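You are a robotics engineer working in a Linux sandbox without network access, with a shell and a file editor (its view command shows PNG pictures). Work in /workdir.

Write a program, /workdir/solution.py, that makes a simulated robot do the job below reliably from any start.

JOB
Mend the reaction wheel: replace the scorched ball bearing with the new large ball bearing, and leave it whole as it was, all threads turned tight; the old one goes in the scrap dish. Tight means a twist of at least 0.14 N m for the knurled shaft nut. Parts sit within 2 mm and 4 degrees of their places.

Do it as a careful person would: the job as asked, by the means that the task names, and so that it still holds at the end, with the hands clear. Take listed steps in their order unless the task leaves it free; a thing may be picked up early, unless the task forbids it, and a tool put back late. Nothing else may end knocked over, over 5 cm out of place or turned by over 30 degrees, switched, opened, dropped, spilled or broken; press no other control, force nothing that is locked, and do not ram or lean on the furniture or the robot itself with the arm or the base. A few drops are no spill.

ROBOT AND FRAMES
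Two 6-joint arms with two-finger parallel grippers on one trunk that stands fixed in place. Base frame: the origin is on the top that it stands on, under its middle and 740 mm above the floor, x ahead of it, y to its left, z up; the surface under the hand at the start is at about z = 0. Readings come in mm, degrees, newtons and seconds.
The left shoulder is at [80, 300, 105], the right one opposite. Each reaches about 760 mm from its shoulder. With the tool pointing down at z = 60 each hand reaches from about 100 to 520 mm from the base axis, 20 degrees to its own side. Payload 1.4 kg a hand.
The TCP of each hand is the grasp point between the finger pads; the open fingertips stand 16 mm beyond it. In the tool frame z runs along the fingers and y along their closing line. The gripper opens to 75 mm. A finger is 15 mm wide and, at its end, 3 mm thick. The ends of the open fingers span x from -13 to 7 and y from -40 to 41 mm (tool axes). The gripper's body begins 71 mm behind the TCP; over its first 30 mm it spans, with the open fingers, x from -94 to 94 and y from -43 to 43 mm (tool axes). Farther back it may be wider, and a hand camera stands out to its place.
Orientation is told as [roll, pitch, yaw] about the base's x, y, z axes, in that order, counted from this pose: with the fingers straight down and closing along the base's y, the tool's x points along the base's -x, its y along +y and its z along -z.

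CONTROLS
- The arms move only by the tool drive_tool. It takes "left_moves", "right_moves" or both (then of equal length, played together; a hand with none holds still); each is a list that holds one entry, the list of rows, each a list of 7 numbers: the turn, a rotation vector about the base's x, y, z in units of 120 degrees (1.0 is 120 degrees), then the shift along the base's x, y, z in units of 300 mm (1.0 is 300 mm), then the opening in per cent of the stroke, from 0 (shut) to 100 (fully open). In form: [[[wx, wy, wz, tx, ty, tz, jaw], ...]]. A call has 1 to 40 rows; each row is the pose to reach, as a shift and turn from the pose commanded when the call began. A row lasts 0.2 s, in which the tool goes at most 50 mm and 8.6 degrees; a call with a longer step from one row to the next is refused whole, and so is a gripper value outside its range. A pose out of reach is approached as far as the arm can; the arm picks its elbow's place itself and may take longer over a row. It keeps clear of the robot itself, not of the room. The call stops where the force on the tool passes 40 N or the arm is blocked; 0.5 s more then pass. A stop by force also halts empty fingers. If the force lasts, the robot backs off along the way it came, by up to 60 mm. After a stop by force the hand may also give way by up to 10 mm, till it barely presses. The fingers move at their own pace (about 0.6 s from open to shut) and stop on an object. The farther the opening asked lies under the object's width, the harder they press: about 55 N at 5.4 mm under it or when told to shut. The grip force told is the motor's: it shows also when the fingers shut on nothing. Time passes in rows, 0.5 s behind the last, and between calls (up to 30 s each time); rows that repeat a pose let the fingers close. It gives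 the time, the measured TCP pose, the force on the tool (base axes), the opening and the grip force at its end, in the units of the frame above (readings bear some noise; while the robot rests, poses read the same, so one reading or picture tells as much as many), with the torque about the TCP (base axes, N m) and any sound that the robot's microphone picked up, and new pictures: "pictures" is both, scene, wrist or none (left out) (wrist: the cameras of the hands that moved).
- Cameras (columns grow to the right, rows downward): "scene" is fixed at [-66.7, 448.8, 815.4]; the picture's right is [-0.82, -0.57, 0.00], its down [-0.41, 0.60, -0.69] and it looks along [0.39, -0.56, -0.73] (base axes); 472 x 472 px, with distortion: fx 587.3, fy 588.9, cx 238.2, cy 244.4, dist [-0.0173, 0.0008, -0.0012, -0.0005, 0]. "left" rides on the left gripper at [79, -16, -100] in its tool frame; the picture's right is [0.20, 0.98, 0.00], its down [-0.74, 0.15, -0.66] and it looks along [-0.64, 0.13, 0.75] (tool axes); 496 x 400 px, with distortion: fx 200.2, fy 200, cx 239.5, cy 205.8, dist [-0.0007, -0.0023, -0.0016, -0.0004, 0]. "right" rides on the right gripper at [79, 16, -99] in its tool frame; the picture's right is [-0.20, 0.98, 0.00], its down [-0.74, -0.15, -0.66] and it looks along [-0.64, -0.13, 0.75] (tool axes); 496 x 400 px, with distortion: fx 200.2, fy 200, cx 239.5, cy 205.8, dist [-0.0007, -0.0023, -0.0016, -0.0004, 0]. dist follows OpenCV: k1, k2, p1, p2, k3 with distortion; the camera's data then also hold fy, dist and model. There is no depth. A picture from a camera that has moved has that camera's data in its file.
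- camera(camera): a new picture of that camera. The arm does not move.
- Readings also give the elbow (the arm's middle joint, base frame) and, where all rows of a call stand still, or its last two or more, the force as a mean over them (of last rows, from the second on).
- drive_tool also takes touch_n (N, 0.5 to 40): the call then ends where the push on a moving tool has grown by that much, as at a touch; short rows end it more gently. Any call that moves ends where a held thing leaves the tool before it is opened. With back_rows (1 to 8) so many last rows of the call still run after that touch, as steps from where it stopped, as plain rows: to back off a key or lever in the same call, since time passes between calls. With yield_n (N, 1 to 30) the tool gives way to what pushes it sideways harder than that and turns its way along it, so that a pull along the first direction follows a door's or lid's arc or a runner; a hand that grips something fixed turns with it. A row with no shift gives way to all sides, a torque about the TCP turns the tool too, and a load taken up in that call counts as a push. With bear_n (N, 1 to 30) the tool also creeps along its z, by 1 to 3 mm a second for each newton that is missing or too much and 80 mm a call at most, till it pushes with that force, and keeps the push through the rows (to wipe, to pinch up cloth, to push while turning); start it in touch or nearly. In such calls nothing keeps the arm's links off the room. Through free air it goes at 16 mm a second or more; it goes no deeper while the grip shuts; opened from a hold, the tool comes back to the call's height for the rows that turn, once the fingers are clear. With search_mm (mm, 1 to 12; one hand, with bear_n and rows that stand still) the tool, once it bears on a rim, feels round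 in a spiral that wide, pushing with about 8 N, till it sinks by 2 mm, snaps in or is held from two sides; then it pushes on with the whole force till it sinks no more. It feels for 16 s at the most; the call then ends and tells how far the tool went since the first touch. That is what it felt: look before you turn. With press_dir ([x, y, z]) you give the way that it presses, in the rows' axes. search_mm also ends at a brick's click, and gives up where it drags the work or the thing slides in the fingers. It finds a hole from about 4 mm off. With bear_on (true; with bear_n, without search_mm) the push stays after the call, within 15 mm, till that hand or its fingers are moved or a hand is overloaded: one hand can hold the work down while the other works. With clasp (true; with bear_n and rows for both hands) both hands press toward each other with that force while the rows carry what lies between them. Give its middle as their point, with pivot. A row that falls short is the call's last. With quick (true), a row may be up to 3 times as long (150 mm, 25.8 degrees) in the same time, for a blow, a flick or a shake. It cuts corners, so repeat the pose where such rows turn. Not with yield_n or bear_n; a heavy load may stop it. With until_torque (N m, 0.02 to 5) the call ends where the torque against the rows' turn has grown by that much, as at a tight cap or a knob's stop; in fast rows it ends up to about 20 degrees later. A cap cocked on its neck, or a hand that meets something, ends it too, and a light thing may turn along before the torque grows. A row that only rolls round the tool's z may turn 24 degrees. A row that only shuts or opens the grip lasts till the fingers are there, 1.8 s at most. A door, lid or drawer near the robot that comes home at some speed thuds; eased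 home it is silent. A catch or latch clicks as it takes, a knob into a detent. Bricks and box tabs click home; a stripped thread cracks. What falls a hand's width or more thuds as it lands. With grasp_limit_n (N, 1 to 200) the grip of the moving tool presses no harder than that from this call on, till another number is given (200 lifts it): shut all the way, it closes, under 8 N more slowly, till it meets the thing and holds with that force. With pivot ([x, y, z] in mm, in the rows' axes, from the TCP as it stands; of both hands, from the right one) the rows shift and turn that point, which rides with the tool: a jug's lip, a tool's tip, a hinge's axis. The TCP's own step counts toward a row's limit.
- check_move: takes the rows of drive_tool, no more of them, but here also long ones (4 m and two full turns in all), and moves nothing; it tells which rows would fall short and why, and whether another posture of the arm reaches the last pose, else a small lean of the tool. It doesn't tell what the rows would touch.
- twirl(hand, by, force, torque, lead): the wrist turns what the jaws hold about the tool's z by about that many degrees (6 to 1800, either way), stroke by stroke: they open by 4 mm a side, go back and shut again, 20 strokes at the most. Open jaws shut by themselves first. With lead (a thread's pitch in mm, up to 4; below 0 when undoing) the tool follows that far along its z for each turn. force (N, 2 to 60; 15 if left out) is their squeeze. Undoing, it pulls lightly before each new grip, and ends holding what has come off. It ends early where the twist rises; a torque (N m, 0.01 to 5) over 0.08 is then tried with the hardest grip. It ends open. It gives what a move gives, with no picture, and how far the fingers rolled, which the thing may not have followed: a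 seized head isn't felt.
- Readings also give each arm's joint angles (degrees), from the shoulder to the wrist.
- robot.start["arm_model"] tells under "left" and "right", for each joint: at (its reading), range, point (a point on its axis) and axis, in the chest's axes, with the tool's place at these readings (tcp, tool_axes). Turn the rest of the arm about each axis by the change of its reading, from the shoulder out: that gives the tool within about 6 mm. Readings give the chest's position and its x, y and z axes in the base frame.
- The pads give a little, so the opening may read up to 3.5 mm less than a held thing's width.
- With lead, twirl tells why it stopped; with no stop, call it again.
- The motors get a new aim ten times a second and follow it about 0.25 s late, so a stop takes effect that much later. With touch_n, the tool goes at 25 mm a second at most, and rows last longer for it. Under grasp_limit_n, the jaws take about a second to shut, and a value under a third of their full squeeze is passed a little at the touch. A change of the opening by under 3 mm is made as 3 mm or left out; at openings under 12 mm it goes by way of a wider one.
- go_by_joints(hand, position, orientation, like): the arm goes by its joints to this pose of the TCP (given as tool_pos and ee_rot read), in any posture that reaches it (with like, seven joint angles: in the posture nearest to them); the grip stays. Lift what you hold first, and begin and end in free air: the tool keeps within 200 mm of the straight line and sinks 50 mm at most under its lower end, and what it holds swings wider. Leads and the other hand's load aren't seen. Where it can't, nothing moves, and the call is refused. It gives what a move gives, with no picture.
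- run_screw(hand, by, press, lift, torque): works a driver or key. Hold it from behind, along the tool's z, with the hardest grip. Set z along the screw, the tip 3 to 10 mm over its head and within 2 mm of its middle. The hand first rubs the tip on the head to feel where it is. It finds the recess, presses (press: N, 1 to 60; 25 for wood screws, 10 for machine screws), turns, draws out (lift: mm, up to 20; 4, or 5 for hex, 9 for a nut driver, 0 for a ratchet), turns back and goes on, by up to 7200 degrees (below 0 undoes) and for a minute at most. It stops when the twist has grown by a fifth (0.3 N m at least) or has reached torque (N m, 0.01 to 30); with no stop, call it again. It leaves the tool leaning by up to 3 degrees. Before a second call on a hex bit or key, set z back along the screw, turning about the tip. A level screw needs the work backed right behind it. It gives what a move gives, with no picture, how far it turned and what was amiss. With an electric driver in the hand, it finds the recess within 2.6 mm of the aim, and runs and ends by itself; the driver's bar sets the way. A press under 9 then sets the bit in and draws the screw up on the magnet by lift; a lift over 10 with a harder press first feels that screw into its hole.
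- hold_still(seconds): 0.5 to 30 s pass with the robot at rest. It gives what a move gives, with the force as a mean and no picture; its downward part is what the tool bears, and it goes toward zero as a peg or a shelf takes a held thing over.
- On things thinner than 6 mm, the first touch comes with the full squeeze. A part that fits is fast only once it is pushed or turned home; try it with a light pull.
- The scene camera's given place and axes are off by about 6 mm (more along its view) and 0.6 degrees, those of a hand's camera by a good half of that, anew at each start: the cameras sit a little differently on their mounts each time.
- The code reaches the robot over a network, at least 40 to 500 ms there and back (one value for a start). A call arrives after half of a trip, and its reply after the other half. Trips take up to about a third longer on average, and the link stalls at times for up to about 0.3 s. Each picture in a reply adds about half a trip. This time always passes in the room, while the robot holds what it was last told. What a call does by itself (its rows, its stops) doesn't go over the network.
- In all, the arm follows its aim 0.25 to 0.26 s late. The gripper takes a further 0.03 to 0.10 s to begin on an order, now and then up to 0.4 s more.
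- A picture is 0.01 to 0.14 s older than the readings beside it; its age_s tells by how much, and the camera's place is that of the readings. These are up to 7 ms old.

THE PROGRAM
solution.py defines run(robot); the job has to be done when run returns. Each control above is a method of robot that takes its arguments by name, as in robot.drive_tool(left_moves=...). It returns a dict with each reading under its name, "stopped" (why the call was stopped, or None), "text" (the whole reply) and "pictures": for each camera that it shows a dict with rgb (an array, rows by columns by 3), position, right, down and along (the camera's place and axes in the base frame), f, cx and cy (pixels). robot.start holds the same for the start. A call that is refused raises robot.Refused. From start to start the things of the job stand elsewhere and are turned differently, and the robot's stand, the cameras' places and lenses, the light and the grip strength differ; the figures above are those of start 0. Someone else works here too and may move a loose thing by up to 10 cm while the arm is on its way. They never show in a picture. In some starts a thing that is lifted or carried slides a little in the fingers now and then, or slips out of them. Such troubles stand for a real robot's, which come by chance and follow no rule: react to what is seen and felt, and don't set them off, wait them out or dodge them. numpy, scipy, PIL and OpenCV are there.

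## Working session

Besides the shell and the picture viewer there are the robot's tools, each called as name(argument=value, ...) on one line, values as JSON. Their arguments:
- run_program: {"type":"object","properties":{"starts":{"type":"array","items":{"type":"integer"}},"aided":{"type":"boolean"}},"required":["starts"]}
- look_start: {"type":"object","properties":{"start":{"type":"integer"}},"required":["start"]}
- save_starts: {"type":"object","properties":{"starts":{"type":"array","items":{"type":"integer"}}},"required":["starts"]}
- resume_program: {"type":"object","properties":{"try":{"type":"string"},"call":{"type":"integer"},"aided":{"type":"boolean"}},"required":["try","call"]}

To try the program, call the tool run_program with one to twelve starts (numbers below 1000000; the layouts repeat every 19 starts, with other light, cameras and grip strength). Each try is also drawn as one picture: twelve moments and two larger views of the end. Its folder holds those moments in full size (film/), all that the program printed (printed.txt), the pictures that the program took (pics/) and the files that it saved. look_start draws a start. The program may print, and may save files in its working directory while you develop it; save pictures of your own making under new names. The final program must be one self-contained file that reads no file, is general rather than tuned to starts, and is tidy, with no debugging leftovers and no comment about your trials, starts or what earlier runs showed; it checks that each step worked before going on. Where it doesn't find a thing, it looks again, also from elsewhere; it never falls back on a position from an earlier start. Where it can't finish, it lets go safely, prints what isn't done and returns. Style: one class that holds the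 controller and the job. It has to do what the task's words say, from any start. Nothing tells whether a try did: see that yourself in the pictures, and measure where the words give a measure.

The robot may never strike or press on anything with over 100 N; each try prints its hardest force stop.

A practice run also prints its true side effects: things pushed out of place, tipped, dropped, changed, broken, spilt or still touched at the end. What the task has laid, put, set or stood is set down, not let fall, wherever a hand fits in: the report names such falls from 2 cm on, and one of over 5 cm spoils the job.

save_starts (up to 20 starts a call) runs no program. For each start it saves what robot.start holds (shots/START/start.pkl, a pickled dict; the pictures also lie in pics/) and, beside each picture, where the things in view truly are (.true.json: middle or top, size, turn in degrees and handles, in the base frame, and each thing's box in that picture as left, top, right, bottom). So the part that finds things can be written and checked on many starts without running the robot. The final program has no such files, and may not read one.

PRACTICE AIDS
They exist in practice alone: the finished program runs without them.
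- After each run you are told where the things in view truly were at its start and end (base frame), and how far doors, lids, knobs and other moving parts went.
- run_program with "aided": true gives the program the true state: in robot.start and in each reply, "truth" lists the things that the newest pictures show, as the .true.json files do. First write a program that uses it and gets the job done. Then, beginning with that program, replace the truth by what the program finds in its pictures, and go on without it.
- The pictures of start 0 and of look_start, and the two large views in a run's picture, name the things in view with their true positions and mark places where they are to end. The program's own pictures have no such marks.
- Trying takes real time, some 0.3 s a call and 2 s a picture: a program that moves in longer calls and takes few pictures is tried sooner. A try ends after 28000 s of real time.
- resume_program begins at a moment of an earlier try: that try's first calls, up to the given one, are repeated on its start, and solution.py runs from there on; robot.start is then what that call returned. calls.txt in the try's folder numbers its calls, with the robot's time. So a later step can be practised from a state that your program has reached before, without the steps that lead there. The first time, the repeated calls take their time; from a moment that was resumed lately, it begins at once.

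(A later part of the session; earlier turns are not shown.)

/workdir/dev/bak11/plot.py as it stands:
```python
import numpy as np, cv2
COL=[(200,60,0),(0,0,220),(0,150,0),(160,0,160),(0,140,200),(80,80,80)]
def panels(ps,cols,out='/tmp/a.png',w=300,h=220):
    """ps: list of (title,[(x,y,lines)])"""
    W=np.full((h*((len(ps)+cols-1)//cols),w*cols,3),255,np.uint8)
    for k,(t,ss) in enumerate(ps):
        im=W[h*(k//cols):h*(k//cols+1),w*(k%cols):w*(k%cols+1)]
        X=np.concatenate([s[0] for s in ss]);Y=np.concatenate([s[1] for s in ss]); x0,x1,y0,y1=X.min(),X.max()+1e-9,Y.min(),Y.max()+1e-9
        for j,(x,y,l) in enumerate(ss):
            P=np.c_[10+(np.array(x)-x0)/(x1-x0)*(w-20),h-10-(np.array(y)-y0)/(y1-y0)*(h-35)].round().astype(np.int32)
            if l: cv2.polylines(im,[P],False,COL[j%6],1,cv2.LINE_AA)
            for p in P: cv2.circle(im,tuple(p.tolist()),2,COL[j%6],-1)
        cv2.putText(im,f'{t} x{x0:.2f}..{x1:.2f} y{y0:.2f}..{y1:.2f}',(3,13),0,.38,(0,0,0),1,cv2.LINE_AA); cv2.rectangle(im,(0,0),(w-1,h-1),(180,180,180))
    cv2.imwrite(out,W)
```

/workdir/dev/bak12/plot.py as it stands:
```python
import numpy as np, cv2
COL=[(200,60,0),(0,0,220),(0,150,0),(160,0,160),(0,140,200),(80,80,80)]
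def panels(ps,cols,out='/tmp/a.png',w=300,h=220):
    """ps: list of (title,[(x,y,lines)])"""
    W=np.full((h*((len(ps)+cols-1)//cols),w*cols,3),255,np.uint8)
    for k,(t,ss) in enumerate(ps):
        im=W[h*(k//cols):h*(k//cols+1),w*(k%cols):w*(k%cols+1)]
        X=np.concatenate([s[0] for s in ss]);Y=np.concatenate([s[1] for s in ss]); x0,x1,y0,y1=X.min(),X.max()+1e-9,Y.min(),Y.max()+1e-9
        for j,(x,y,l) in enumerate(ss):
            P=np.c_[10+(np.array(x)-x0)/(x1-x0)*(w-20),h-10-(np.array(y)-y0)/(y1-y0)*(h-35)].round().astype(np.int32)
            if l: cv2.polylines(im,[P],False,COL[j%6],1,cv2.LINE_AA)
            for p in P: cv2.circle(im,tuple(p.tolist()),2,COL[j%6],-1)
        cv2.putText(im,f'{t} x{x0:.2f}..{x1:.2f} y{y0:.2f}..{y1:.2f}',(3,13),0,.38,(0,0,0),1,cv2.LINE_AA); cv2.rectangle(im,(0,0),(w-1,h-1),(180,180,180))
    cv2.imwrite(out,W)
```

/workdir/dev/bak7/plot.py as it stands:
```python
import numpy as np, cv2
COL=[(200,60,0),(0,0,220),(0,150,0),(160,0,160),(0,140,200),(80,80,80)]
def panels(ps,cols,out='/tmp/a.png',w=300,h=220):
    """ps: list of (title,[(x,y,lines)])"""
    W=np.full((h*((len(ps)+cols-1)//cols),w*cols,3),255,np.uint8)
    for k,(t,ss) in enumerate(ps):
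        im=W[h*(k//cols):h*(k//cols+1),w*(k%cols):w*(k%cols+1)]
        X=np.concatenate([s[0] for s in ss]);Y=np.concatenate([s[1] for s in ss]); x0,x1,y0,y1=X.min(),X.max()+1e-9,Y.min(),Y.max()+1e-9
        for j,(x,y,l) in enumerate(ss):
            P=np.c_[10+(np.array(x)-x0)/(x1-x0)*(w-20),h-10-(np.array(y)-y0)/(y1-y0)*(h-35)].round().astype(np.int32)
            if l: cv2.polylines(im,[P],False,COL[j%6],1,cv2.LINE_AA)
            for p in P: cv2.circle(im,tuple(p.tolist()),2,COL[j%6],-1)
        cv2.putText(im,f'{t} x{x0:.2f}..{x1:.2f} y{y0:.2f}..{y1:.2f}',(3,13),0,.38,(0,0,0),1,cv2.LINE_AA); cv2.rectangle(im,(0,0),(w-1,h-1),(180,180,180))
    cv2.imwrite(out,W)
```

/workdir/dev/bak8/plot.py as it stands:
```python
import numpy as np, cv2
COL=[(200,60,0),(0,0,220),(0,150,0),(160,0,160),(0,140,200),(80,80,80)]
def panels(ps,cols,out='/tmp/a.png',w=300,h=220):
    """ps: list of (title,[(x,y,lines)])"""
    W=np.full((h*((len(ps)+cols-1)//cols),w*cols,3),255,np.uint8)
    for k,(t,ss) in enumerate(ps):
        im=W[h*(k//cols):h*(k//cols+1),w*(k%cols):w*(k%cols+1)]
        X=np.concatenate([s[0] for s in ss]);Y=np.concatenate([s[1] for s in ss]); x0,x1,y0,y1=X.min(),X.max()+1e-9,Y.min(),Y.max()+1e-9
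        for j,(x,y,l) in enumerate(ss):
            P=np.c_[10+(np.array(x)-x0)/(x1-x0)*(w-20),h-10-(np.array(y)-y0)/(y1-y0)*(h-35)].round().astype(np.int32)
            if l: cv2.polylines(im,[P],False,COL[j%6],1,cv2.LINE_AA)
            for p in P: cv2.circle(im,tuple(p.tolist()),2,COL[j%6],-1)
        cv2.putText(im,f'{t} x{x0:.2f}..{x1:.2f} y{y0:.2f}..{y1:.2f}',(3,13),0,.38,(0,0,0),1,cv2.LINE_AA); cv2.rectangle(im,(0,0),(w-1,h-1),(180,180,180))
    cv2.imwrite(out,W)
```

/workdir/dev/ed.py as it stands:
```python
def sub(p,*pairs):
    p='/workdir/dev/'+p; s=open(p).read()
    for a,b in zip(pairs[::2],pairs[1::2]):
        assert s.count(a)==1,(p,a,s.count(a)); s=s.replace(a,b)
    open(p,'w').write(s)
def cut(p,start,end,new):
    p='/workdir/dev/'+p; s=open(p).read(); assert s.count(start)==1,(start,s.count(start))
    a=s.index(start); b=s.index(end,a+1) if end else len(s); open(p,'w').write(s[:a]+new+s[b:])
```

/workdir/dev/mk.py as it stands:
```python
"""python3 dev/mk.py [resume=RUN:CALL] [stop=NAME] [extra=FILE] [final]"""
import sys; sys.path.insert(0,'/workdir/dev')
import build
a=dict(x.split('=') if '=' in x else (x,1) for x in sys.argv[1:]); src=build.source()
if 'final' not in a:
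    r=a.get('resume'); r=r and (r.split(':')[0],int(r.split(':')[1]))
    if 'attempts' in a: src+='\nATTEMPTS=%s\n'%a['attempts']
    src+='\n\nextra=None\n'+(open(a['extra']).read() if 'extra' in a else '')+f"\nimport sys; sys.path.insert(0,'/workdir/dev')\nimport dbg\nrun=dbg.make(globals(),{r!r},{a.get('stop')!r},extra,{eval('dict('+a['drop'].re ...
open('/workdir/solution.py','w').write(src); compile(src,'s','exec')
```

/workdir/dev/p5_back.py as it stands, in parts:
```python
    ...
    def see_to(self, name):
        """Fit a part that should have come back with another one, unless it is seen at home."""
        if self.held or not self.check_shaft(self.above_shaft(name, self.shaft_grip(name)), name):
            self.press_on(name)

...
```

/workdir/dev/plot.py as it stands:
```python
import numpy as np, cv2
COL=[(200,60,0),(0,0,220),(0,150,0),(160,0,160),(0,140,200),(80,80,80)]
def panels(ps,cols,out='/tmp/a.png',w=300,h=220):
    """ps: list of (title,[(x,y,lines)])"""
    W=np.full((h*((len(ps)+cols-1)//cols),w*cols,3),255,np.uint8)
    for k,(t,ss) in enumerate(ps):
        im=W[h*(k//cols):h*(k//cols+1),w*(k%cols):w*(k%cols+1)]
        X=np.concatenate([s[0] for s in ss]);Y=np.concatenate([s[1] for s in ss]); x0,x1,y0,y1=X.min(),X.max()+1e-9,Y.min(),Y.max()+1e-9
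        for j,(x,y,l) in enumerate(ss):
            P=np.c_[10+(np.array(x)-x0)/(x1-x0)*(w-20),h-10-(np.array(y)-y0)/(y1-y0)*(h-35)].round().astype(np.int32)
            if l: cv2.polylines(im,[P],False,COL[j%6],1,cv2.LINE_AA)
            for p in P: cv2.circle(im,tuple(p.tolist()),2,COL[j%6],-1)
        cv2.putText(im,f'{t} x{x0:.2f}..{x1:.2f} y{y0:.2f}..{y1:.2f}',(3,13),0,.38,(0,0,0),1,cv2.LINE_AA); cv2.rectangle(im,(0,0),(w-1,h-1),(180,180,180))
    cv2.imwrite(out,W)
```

run_program(starts=[415,424,426,427,428,429], aided=true)

```text
start 415: the program ran to its end; ended at 1194 s after 486 calls; force stops 0; side effects: none; picture: runs/065_start415/film.png
truly, at the start (base frame, mm): large ball bearing middle [128.0, 80.0, 5.0], turned 132.0 degrees; wheel cover middle [270.0, 80.0, 61.0], turned -90.0 degrees; scrap dish inside top [291.0, -94.0, 4.0], turned 104.0 degrees; scrap dish middle [291.0, -94.0, 11.0], turned 104.0 degrees; leaflet middle [519.0, -31.0, 133.0], turned -99.0 degrees
truly, at the end (base frame, mm): wheel cover middle [270.0, 80.0, 61.0], turned -121.0 degrees; scorched ball bearing middle [291.0, -94.0, 9.0], turned -104.0 degrees; scrap dish inside top [291.0, -94.0, 4.0], turned 104.0 degrees; scrap dish middle [291.0, -94.0, 11.0], turned 104.0 degrees; leaflet middle [519.0, -31.0, 133.0], turned -99.0 degrees; metal wrist band middle [197.0, -720.0, 30.0], turned -90.0 degrees; wrist band tester test button middle [347.0, -835.0, 83.0], slid to -0.0 (shut 0.0, open 5.0); metal wrist band middle [197.0, -862.0, 30.0], turned -60.0 degrees
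truly, parts that move: wrist band tester test button slides from 0 (shut) to 5 (open) mm: -0 at the start, -0 to -0 on the way, -0 at the end
## blind True
## forced spot cover 63 off, direction 330
## not bare cover 18
## lower cover True 7.0 19
## lower nut True 0.9 62
## lower flywheel True 0.2 78
## hold new bearing yaw -45 lean 25
Trying again, as the new bearing is no longer under the hand.
== recover: checkpoint 103 t=242 bia
## hold new bearing yaw -45 lean 30
## hold nut yaw 45 lean -35
## collar False 161
## lower nut True -1.7 173
## inspect nut 175-184 at [35 136] est [35 137 14] tilt 89 true [35 137 14] tilt 90
## hold nut yaw -0 lean -25
## lower nut True -1.3 196
## inspect nut 198-207 at [31 131] est [29 132 6] tilt 179 true [30 132 12] tilt 158
## sabotaged -1.0 207
## collar True 213
## lower nut True -0.1 336
Trying again, as the nut does not take the thread.
== recover: checkpoint 338 t=856 bia
## inspect nut 343-352 at [24 130] est [27 129 6] tilt 179 true [27 129 7] tilt 180
## hold nut yaw 90 lean -35
## lower nut True 1.8 366
## inspect nut 368-377 at [33 136] est [39 140 14] tilt 91 true [39 140 14] tilt 90
## hold nut yaw -1 lean -20
## lower nut True -4.1 392
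## inspect nut 394-403 at [31 137] est [24 136 7] tilt 0 true [25 136 7] tilt 0
The wheel is mended.
   TRUTH large bal [0 0] z26 tilt0 | wheel cov [0 0] z18 tilt0 | scrap dis [21 -174] z0 tilt0 | flywheel [0 0] z27 tilt0 | small bal [0 0] z54 tilt0 | knurled s [0 0] z65 tilt0 | scorched  [21 -174] z4 tilt0

start 424: the program ran to its end; ended at 1017 s after 490 calls; force stops 0; side effects: none; picture: runs/065_start424/film.png
truly, at the start (base frame, mm): large ball bearing middle [121.0, -24.0, 5.0], turned 176.0 degrees; wheel cover middle [270.0, 80.0, 61.0], turned -90.0 degrees; scrap dish inside top [320.0, -210.0, 4.0], turned -90.0 degrees; scrap dish middle [320.0, -210.0, 11.0], turned -90.0 degrees; leaflet middle [506.0, -50.0, 133.0], turned -92.0 degrees
truly, at the end (base frame, mm): wheel cover middle [270.0, 80.0, 61.0], turned -91.0 degrees; scorched ball bearing middle [320.0, -210.0, 9.0], turned -108.0 degrees; scrap dish inside top [320.0, -210.0, 4.0], turned -90.0 degrees; scrap dish middle [320.0, -210.0, 11.0], turned -90.0 degrees; leaflet middle [506.0, -50.0, 133.0], turned -92.0 degrees; metal wrist band middle [197.0, -720.0, 30.0], turned -90.0 degrees; wrist band tester test button middle [347.0, -835.0, 83.0], slid to -0.0 (shut 0.0, open 5.0); metal wrist band middle [197.0, -862.0, 30.0], turned -60.0 degrees
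truly, parts that move: wrist band tester test button slides from 0 (shut) to 5 (open) mm: -0 at the start, -0 to -0 on the way, -0 at the end
## blind True
## forced spot cover 66 off, direction 13
## not bare cover 19
## lower cover False 8.9 20
## lower cover True 1.7 24
## forced spot nut 9 off, direction 321
## not bare nut 69
## lower nut False 11.9 70
## lower nut True 2.6 74
## forced spot flywheel 39 off, direction 8
## not bare flywheel 91
## lower flywheel False 9.0 92
## lower flywheel True 1.0 96
## hold nut yaw -90 lean -35
## collar False 165
## lower nut True -0.4 178
## inspect nut 180-189 at [29 319] est [25 320 14] tilt 89 true [27 318 14] tilt 90
## hold nut yaw -0 lean -25
## lower nut True -0.2 203
## inspect nut 205-214 at [28 320] est [21 316 6] tilt 179 true [28 317 12] tilt 157
## sabotaged -1.0 214
## collar True 220
## lower nut True 2.8 348
Trying again, as the nut does not take the thread.
== recover: checkpoint 350 t=743 bia
## inspect nut 355-364 at [22 -129] est [24 -132 7] tilt 179 true [22 -131 7] tilt 179
## hold nut yaw -90 lean -35
## lower nut True -0.1 378
## inspect nut 380-389 at [28 314] est [27 306 14] tilt 91 true [30 304 14] tilt 90
## hold nut yaw 3 lean -25
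## lower nut True -3.2 404
## inspect nut 406-415 at [30 316] est [27 305 7] tilt 1 true [30 303 7] tilt 0
The wheel is mended.
   TRUTH large bal [0 0] z26 tilt0 | wheel cov [0 0] z18 tilt0 | scrap dis [50 -290] z0 tilt0 | flywheel [0 0] z27 tilt0 | small bal [0 0] z54 tilt0 | knurled s [0 0] z65 tilt0 | scorched  [50 -290] z4 tilt0

start 426: the program ran to its end; ended at 1108 s after 509 calls; force stops 0; side effects: none; picture: runs/065_start426/film.png
truly, at the start (base frame, mm): large ball bearing middle [361.0, -66.0, 5.0], turned 98.0 degrees; wheel cover middle [270.0, 80.0, 61.0], turned -90.0 degrees; scrap dish inside top [320.0, -210.0, 4.0], turned -90.0 degrees; scrap dish middle [320.0, -210.0, 11.0], turned -90.0 degrees; leaflet middle [539.0, 156.0, 133.0], turned -91.0 degrees
truly, at the end (base frame, mm): wheel cover middle [270.0, 80.0, 61.0], turned -90.0 degrees; scorched ball bearing middle [321.0, -214.0, 9.0], turned -106.0 degrees; scrap dish inside top [320.0, -210.0, 4.0], turned -90.0 degrees; scrap dish middle [320.0, -210.0, 11.0], turned -90.0 degrees; metal wrist band middle [197.0, -720.0, 30.0], turned -90.0 degrees; wrist band tester test button middle [347.0, -835.0, 83.0], slid to -0.0 (shut 0.0, open 5.0); metal wrist band middle [197.0, -862.0, 30.0], turned -60.0 degrees; leaflet middle [539.0, 156.0, 133.0], turned -91.0 degrees
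truly, parts that move: wrist band tester test button slides from 0 (shut) to 5 (open) mm: -0 at the start, -0 to -0 on the way, -0 at the end
## inspect new bearing 6-24 at [-0 1] est [91 -148 5] tilt 0 true [91 -146 5] tilt 0
## blind True
## forced spot cover 59 off, direction 247
## lower cover False 10.6 34
## lower cover True 0.9 38
## forced spot nut 21 off, direction 139
## not bare nut 85
## lower nut False 10.6 86
## lower nut True 1.0 90
## forced spot flywheel 59 off, direction 242
## not bare flywheel 106
## lower flywheel False 8.8 107
## lower flywheel True 0.3 111
## hold new bearing yaw -45 lean 5
## hold nut yaw -30 lean -30
## collar False 177
## lower nut True -0.1 188
## inspect nut 190-199 at [-104 -113] est [-104 -112 15] tilt 88 true [-103 -112 14] tilt 90
## hold nut yaw 1 lean -10
## lower nut True -0.1 213
## inspect nut 215-224 at [-104 -112] est [-108 -106 8] tilt 179 true [-102 -111 14] tilt 142
## sabotaged -1.0 224
## collar True 230
## lower nut True 1.1 365
Trying again, as the nut does not take the thread.
== recover: checkpoint 367 t=817 bia
## inspect nut 372-381 at [-119 -4] est [-118 -5 8] tilt 180 true [-116 -5 7] tilt 180
## hold nut yaw -30 lean -30
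## lower nut True 4.2 395
## inspect nut 397-406 at [-103 -116] est [-102 -121 16] tilt 91 true [-101 -121 14] tilt 90
## hold nut yaw 1 lean -10
## lower nut True -1.7 423
## inspect nut 425-434 at [-103 -115] est [-104 -108 9] tilt 1 true [-102 -107 7] tilt 0
The wheel is mended.
   TRUTH large bal [0 0] z26 tilt0 | wheel cov [0 0] z18 tilt0 | scrap dis [50 -290] z0 tilt0 | flywheel [0 0] z27 tilt0 | small bal [0 0] z54 tilt0 | knurled s [0 0] z65 tilt0 | scorched  [51 -294] z4 tilt0

start 427: the program ran to its end; ended at 808 s after 341 calls; force stops 0; side effects: none; picture: runs/065_start427/film.png
truly, at the start (base frame, mm): large ball bearing middle [212.0, -89.0, 5.0], turned -63.0 degrees; wheel cover middle [170.0, 80.0, 61.0], turned -90.0 degrees; scrap dish inside top [220.0, -210.0, 4.0], turned -90.0 degrees; scrap dish middle [220.0, -210.0, 11.0], turned -90.0 degrees; leaflet middle [395.0, -40.0, 133.0], turned -84.0 degrees
truly, at the end (base frame, mm): wheel cover middle [170.0, 80.0, 61.0], turned -90.0 degrees; scorched ball bearing middle [219.0, -213.0, 9.0], turned -101.0 degrees; scrap dish inside top [220.0, -210.0, 4.0], turned -90.0 degrees; scrap dish middle [220.0, -210.0, 11.0], turned -90.0 degrees; leaflet middle [395.0, -40.0, 133.0], turned -84.0 degrees; metal wrist band middle [97.0, -720.0, 30.0], turned -90.0 degrees; metal wrist band middle [97.0, -862.0, 30.0], turned -60.0 degrees
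truly, parts that move: wrist band tester test button slides from 0 (shut) to 5 (open) mm: -0 at the start, -0 to -0 on the way, -0 at the end
## blind False
## forced spot cover 57 off, direction 245
## lower cover False 13.3 17
## lower cover True 1.5 21
## forced spot nut 7 off, direction 303
## not bare nut 67
## lower nut True 0.9 71
## forced spot flywheel 27 off, direction 265
## lower flywheel False 13.6 87
## lower flywheel True 0.6 91
## hold nut yaw -60 lean -35
## collar False 159
## lower nut True -0.5 168
## inspect nut 170-179 at [15 439] est [13 437 15] tilt 88 true [12 435 14] tilt 90
## hold nut yaw -0 lean -25
## lower nut True 0.4 192
## inspect nut 194-203 at [14 440] est [14 441 8] tilt 179 true [13 439 7] tilt 180
## sabotaged -1.0 203
## collar True 210
## inspect nut 210-219 at [14 440] est [14 441 8] tilt 179 true [13 439 7] tilt 180
## hold nut yaw 45 lean -35
## lower nut True 0.3 231
## inspect nut 233-242 at [15 440] est [10 439 15] tilt 92 true [9 437 14] tilt 90
## hold nut yaw 2 lean -25
## lower nut True -3.2 256
## inspect nut 258-267 at [15 440] est [9 434 8] tilt 1 true [8 432 7] tilt 0
The wheel is mended.
   TRUTH large bal [0 0] z26 tilt0 | wheel cov [0 0] z18 tilt0 | scrap dis [50 -290] z0 tilt0 | flywheel [0 0] z27 tilt0 | small bal [0 0] z54 tilt0 | knurled s [0 0] z65 tilt0 | scorched  [49 -293] z4 tilt0

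start 428: the program ran to its end; ended at 1071 s after 502 calls; force stops 0; side effects: none; picture: runs/065_start428/film.png
truly, at the start (base frame, mm): large ball bearing middle [194.0, -114.0, 5.0], turned 148.0 degrees; wheel cover middle [270.0, 30.0, 61.0], turned -90.0 degrees; scrap dish inside top [292.0, -178.0, 4.0], turned -87.0 degrees; scrap dish middle [292.0, -178.0, 11.0], turned -87.0 degrees; leaflet middle [556.0, 86.0, 133.0], turned -85.0 degrees
truly, at the end (base frame, mm): wheel cover middle [270.0, 30.0, 61.0], turned -90.0 degrees; scorched ball bearing middle [297.0, -183.0, 9.0], turned -101.0 degrees; scrap dish inside top [290.0, -179.0, 4.0], turned -87.0 degrees; scrap dish middle [290.0, -179.0, 11.0], turned -87.0 degrees; metal wrist band middle [197.0, -770.0, 30.0], turned -90.0 degrees; leaflet middle [556.0, 86.0, 133.0], turned -85.0 degrees
## blind True
## forced spot cover 58 off, direction 297
## not bare cover 17
## lower cover False 13.4 18
## lower cover True 1.5 22
## forced spot nut 8 off, direction 202
## lower nut False 10.5 66
## lower nut True 1.9 70
## forced spot flywheel 34 off, direction 256
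## lower flywheel False 13.3 87
## lower flywheel True 0.8 91
## hold nut yaw -30 lean -30
## collar False 162
## lower nut True 0.1 191
## inspect nut 193-202 at [41 320] est [38 313 14] tilt 88 true [38 310 14] tilt 90
## hold nut yaw -1 lean -25
## lower nut True 3.0 213
## inspect nut 215-233 at [-114 -8] est [-127 74 7] tilt 180 true [-114 16 7] tilt 180
## sabotaged -1.0 233
## collar True 239
## lower nut True 1.5 367
Trying again, as the nut does not take the thread.
== recover: checkpoint 369 t=796 bia
## inspect nut 374-383 at [-118 9] est [-118 9 9] tilt 179 true [-117 8 7] tilt 179
## hold nut yaw -30 lean -30
## lower nut True 3.6 396
## inspect nut 398-407 at [-118 7] est [-120 6 16] tilt 93 true [-117 5 14] tilt 90
## hold nut yaw 5 lean -25
## lower nut True 1.0 419
## inspect nut 421-430 at [-118 9] est [-116 11 10] tilt 0 true [-115 10 7] tilt 0
The wheel is mended.
   TRUTH large bal [0 0] z26 tilt0 | wheel cov [0 0] z18 tilt0 | scrap dis [20 -209] z0 tilt0 | flywheel [0 0] z27 tilt0 | small bal [0 0] z54 tilt0 | knurled s [0 0] z65 tilt0 | scorched  [27 -213] z4 tilt0

start 429: the program ran to its end; ended at 1024 s after 574 calls; force stops 0; side effects: none; picture: runs/065_start429/film.png
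truly, at the start (base frame, mm): large ball bearing middle [73.0, 106.0, 5.0], turned 106.0 degrees; wheel cover middle [270.0, 180.0, 61.0], turned -90.0 degrees; scrap dish inside top [247.0, -61.0, 4.0], turned -8.0 degrees; leaflet middle [555.0, 79.0, 133.0], turned -95.0 degrees; scrap dish middle [247.0, -61.0, 11.0], turned -8.0 degrees
truly, at the end (base frame, mm): wheel cover middle [270.0, 180.0, 61.0], turned -85.0 degrees; scorched ball bearing middle [248.0, -63.0, 9.0], turned -121.0 degrees; scrap dish inside top [244.0, -62.0, 4.0], turned -9.0 degrees; scrap dish middle [244.0, -62.0, 11.0], turned -9.0 degrees; metal wrist band middle [197.0, -620.0, 30.0], turned -90.0 degrees; wrist band tester test button middle [347.0, -735.0, 83.0], slid to -0.0 (shut 0.0, open 5.0); metal wrist band middle [197.0, -762.0, 30.0], turned -60.0 degrees; leaflet middle [555.0, 79.0, 133.0], turned -95.0 degrees
truly, parts that move: wrist band tester test button slides from 0 (shut) to 5 (open) mm: -0 at the start, -0 to -0 on the way, -0 at the end
## blind True
## forced spot cover 62 off, direction 42
## not bare cover 15
## lower cover False 9.7 16
## lower cover True 1.2 20
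## forced spot nut 25 off, direction 46
Trying again, as the nut slipped out of the fingers.
== recover: checkpoint 63 t=152 bias
## inspect nut 67-76 at [-79 -39] est - true [-32 -15 48] tilt 9
## inspect nut 82-91 at [-16 4] est - true [-32 -15 48] tilt 9
## inspect nut 109-118 at [-30 -18] est - true [-32 -15 48] tilt 9
## inspect nut 181-190 at [74 227] est - true [-32 -15 48] tilt 9
Trying again, as the nut was not found.
== recover: checkpoint 208 t=352 bia
## inspect nut 220-238 at [-82 -39] est [-32 -15 48] tilt 9 true [-32 -15 48] tilt 9
## hold nut yaw -44 lean 20
## lower nut True -1.7 250
## inspect nut 256-266 at [-91 -121] est [-97 -123 9] tilt 1 true [-96 -123 7] tilt 0
## forced spot flywheel 44 off, direction 111
## lower flywheel False 10.0 280
## lower flywheel True 2.7 284
## hold nut yaw -60 lean -35
## collar False 359
## sabotage failed a move was cut short: left hand out of reach, approached as far as the arm can
Trying again, as a place is out of reach.
== recover: checkpoint 370 t=628 bia
Trying again, as a move was cut short: left hand out of reach, approached as far as the arm can.
== recover: checkpoint 378 t=648 bia
## detour 381 2 left [182 49 84] ['[182 49 88]', '[374 470 150]', '[244 470 91]', '[244 470 37]']
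## lower nut True 0.4 386
## inspect small bearing 396-405 at [1 1] est - true [0 0 59] tilt 0
## inspect small bearing 408-417 at [-6 -7] est [1 0 58] tilt 4 true [0 0 59] tilt 0
## hold small bearing yaw 0 lean 25
The other hand could not help, as the small bearing is no longer under the hand.
## inspect nut 430-439 at [-25 299] est [-25 297 15] tilt 88 true [-26 296 14] tilt 90
## hold nut yaw 0 lean 35
## lower nut True 1.5 452
## inspect nut 454-463 at [50 -128] est [72 -139 15] tilt 91 true [72 -137 14] tilt 90
## hold nut yaw 25 lean -5
## lower nut True -1.5 476
   TRUTH large bal [0 0] z26 tilt0 | wheel cov [0 0] z18 tilt0 | scrap dis [-26 -242] z0 tilt0 | flywheel [0 0] z27 tilt0 | small bal [0 0] z54 tilt0 | knurled s [0 0] z65 tilt0 | scorched  [-22 -243] z4 tilt0
```

```bash
cd /workdir; ls runs | sed 's/_start.*//' | sort -u | tail -4; tail -5 solution.py | cut -c1-200; grep -h "^The wheel\|^Stopped" runs/065_*/log.txt; diff <(cat dev/bak12/p*.py) <(cat dev/p[0-9]_*.py dev/plot.py) | head -170
```

```text
062
063
064
065
WheelMender.steps=_more; WheelMender.parking_spot=_spot2; WheelMender.is_bare=_bare2; WheelMender.lower=_lower2; WheelMender.shows_collar=_collar2

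import sys; sys.path.insert(0,'/workdir/dev')
import dbg
run=dbg.make(globals(),None,None,extra,None)
The wheel is mended.
The wheel is mended.
The wheel is mended.
The wheel is mended.
The wheel is mended.
The wheel is mended.
1346c1346
<         """Bring the open fingers over a loose part; give the yaw and the grip that take it."""
---
>         """Bring the open fingers over a loose part; give yaw and grip, and whether it shows."""
1348,1349c1348,1349
<         for _ in range(4):
<             frame = self.locate(name)
---
>         for _ in range(5):
>             is_stale, frame = name in self.places, self.locate(name)
1358,1359c1358,1361
<                 return yaw, grip
<             if not self.note([view], name):
---
>                 return yaw, grip, False
>             shows = self.note([view], name)
>             if is_stale and (not shows or name == 'nut'
>                              and self.shows_collar(view, self.places[name]) != (frame[2, 2] < 0)):
1362c1364
<                 return yaw, grip
---
>                 return yaw, grip, shows
1366c1368
<         yaw, grip = self.hover(name)
---
>         yaw, grip, shows = self.hover(name)
1372c1374
<             elif angle(self.places[name][:3, 2], UP) < 9:
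---
>             elif shows and self.places[name][2, 2] > 0:
1431,1436c1433,1441
<     def set_down(self):
<         """Stand the held part on a bare place: lower it till the table bears it, and let go."""
<         name = self.held.name
<         part, spot = PARTS[name], self.parking_spot(name)
<         self.travel(spot + UP * 16, self.stance())
<         self.gauge(self.look())
---
>     def is_bare(self, view, spot):
>         """Whether the new bearing, which someone may have moved, leaves room for the held part."""
>         view.blind, least = self.behind_load(view), PARTS[self.held.name].radius + 22
>         return not any(cv2.minEnclosingCircle(points)[1] > 6
>                        and np.linalg.norm(points - spot[:2], axis=1).min() < least
>                        for points in self.blobs(view, PARTS['new bearing'].colour, 10))
> 
>     def lower(self, spot):
>         """Lower the held part till it is borne; tell whether that is at the table's height."""
1440,1442c1445,1447
<                     push=-part.weight - 1)
<             foot = carry(self.tool, stance[:3, 3])
<             if foot[2] > -depth - 1:
---
>                     push=-PARTS[self.held.name].weight - 1)
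>             height = carry(self.tool, stance[:3, 3])[2]
>             if height > -depth - 1:
1444c1449,1464
<         self.places[name] = pose(foot * [1, 1, 0])
---
>         return height < 7.5
> 
>     def set_down(self):
>         """Stand the held part on a bare place, and let go."""
>         name, part = self.held.name, PARTS[self.held.name]
>         for is_last in (False, False, True):
>             spot = self.parking_spot(name)
>             self.travel(spot + UP * 16, self.stance())
>             view = self.look()
>             self.gauge(view)
>             if (is_last or self.is_bare(view, spot)) and self.lower(spot) or is_last:
>                 break
>             apart = np.linalg.norm(self.grid - spot, axis=1) - part.radius - 50
>             self.room = np.clip(apart, 0, self.room)
>         stance = self.stance()
>         self.places[name] = pose(carry(self.tool, stance[:3, 3]) * [1, 1, 0])
1637c1657
<                 self.stack['nut'] = height
---
>                 self.stack['nut'] = max(height, 0)
1651c1671
<         for _ in range(18):
---
>         for count in range(18):
1656c1676
<             if height > PARTS['nut'].snug - 0.7:
---
>             if height > PARTS['nut'].snug - 0.7 or count > 12:
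1704a1725
>             self.see_to('small bearing')
1715,1718c1736
<                 self.release(16)
<                 self.park(name)
<                 self.forget(name)
<                 raise RuntimeError('the nut does not take the thread')
---
>                 break
1726c1744
<                 if height is not None and height < 0.6:
---
>                 if height is not None and height < 0.8:
1730c1748,1753
<         raise RuntimeError('the nut does not get tight')
---
>         # It may be upside down, so it goes back on the table to be looked at anew.
>         self.held = None
>         self.set_jaw(44)
>         self.park(name)
>         self.forget(name)
>         raise RuntimeError('the nut does not take the thread')
1735a1759
>         name = self.held.name if self.held else name
```

```bash
cd /workdir/dev; python3 - <<'E'
from ed import *
sub('p5_back.py',"""            self.see_to('small bearing')
""","""            self.see_to('small bearing')  # a setback with the nut may have shifted it
""")
E
cd ..; python3 dev/mk.py drop=cover:0.3,flywheel:0.35,old:0.4,new:0.45,nut:0.5,max:3,rows:34,salt:7
```

```text
(no output)
```

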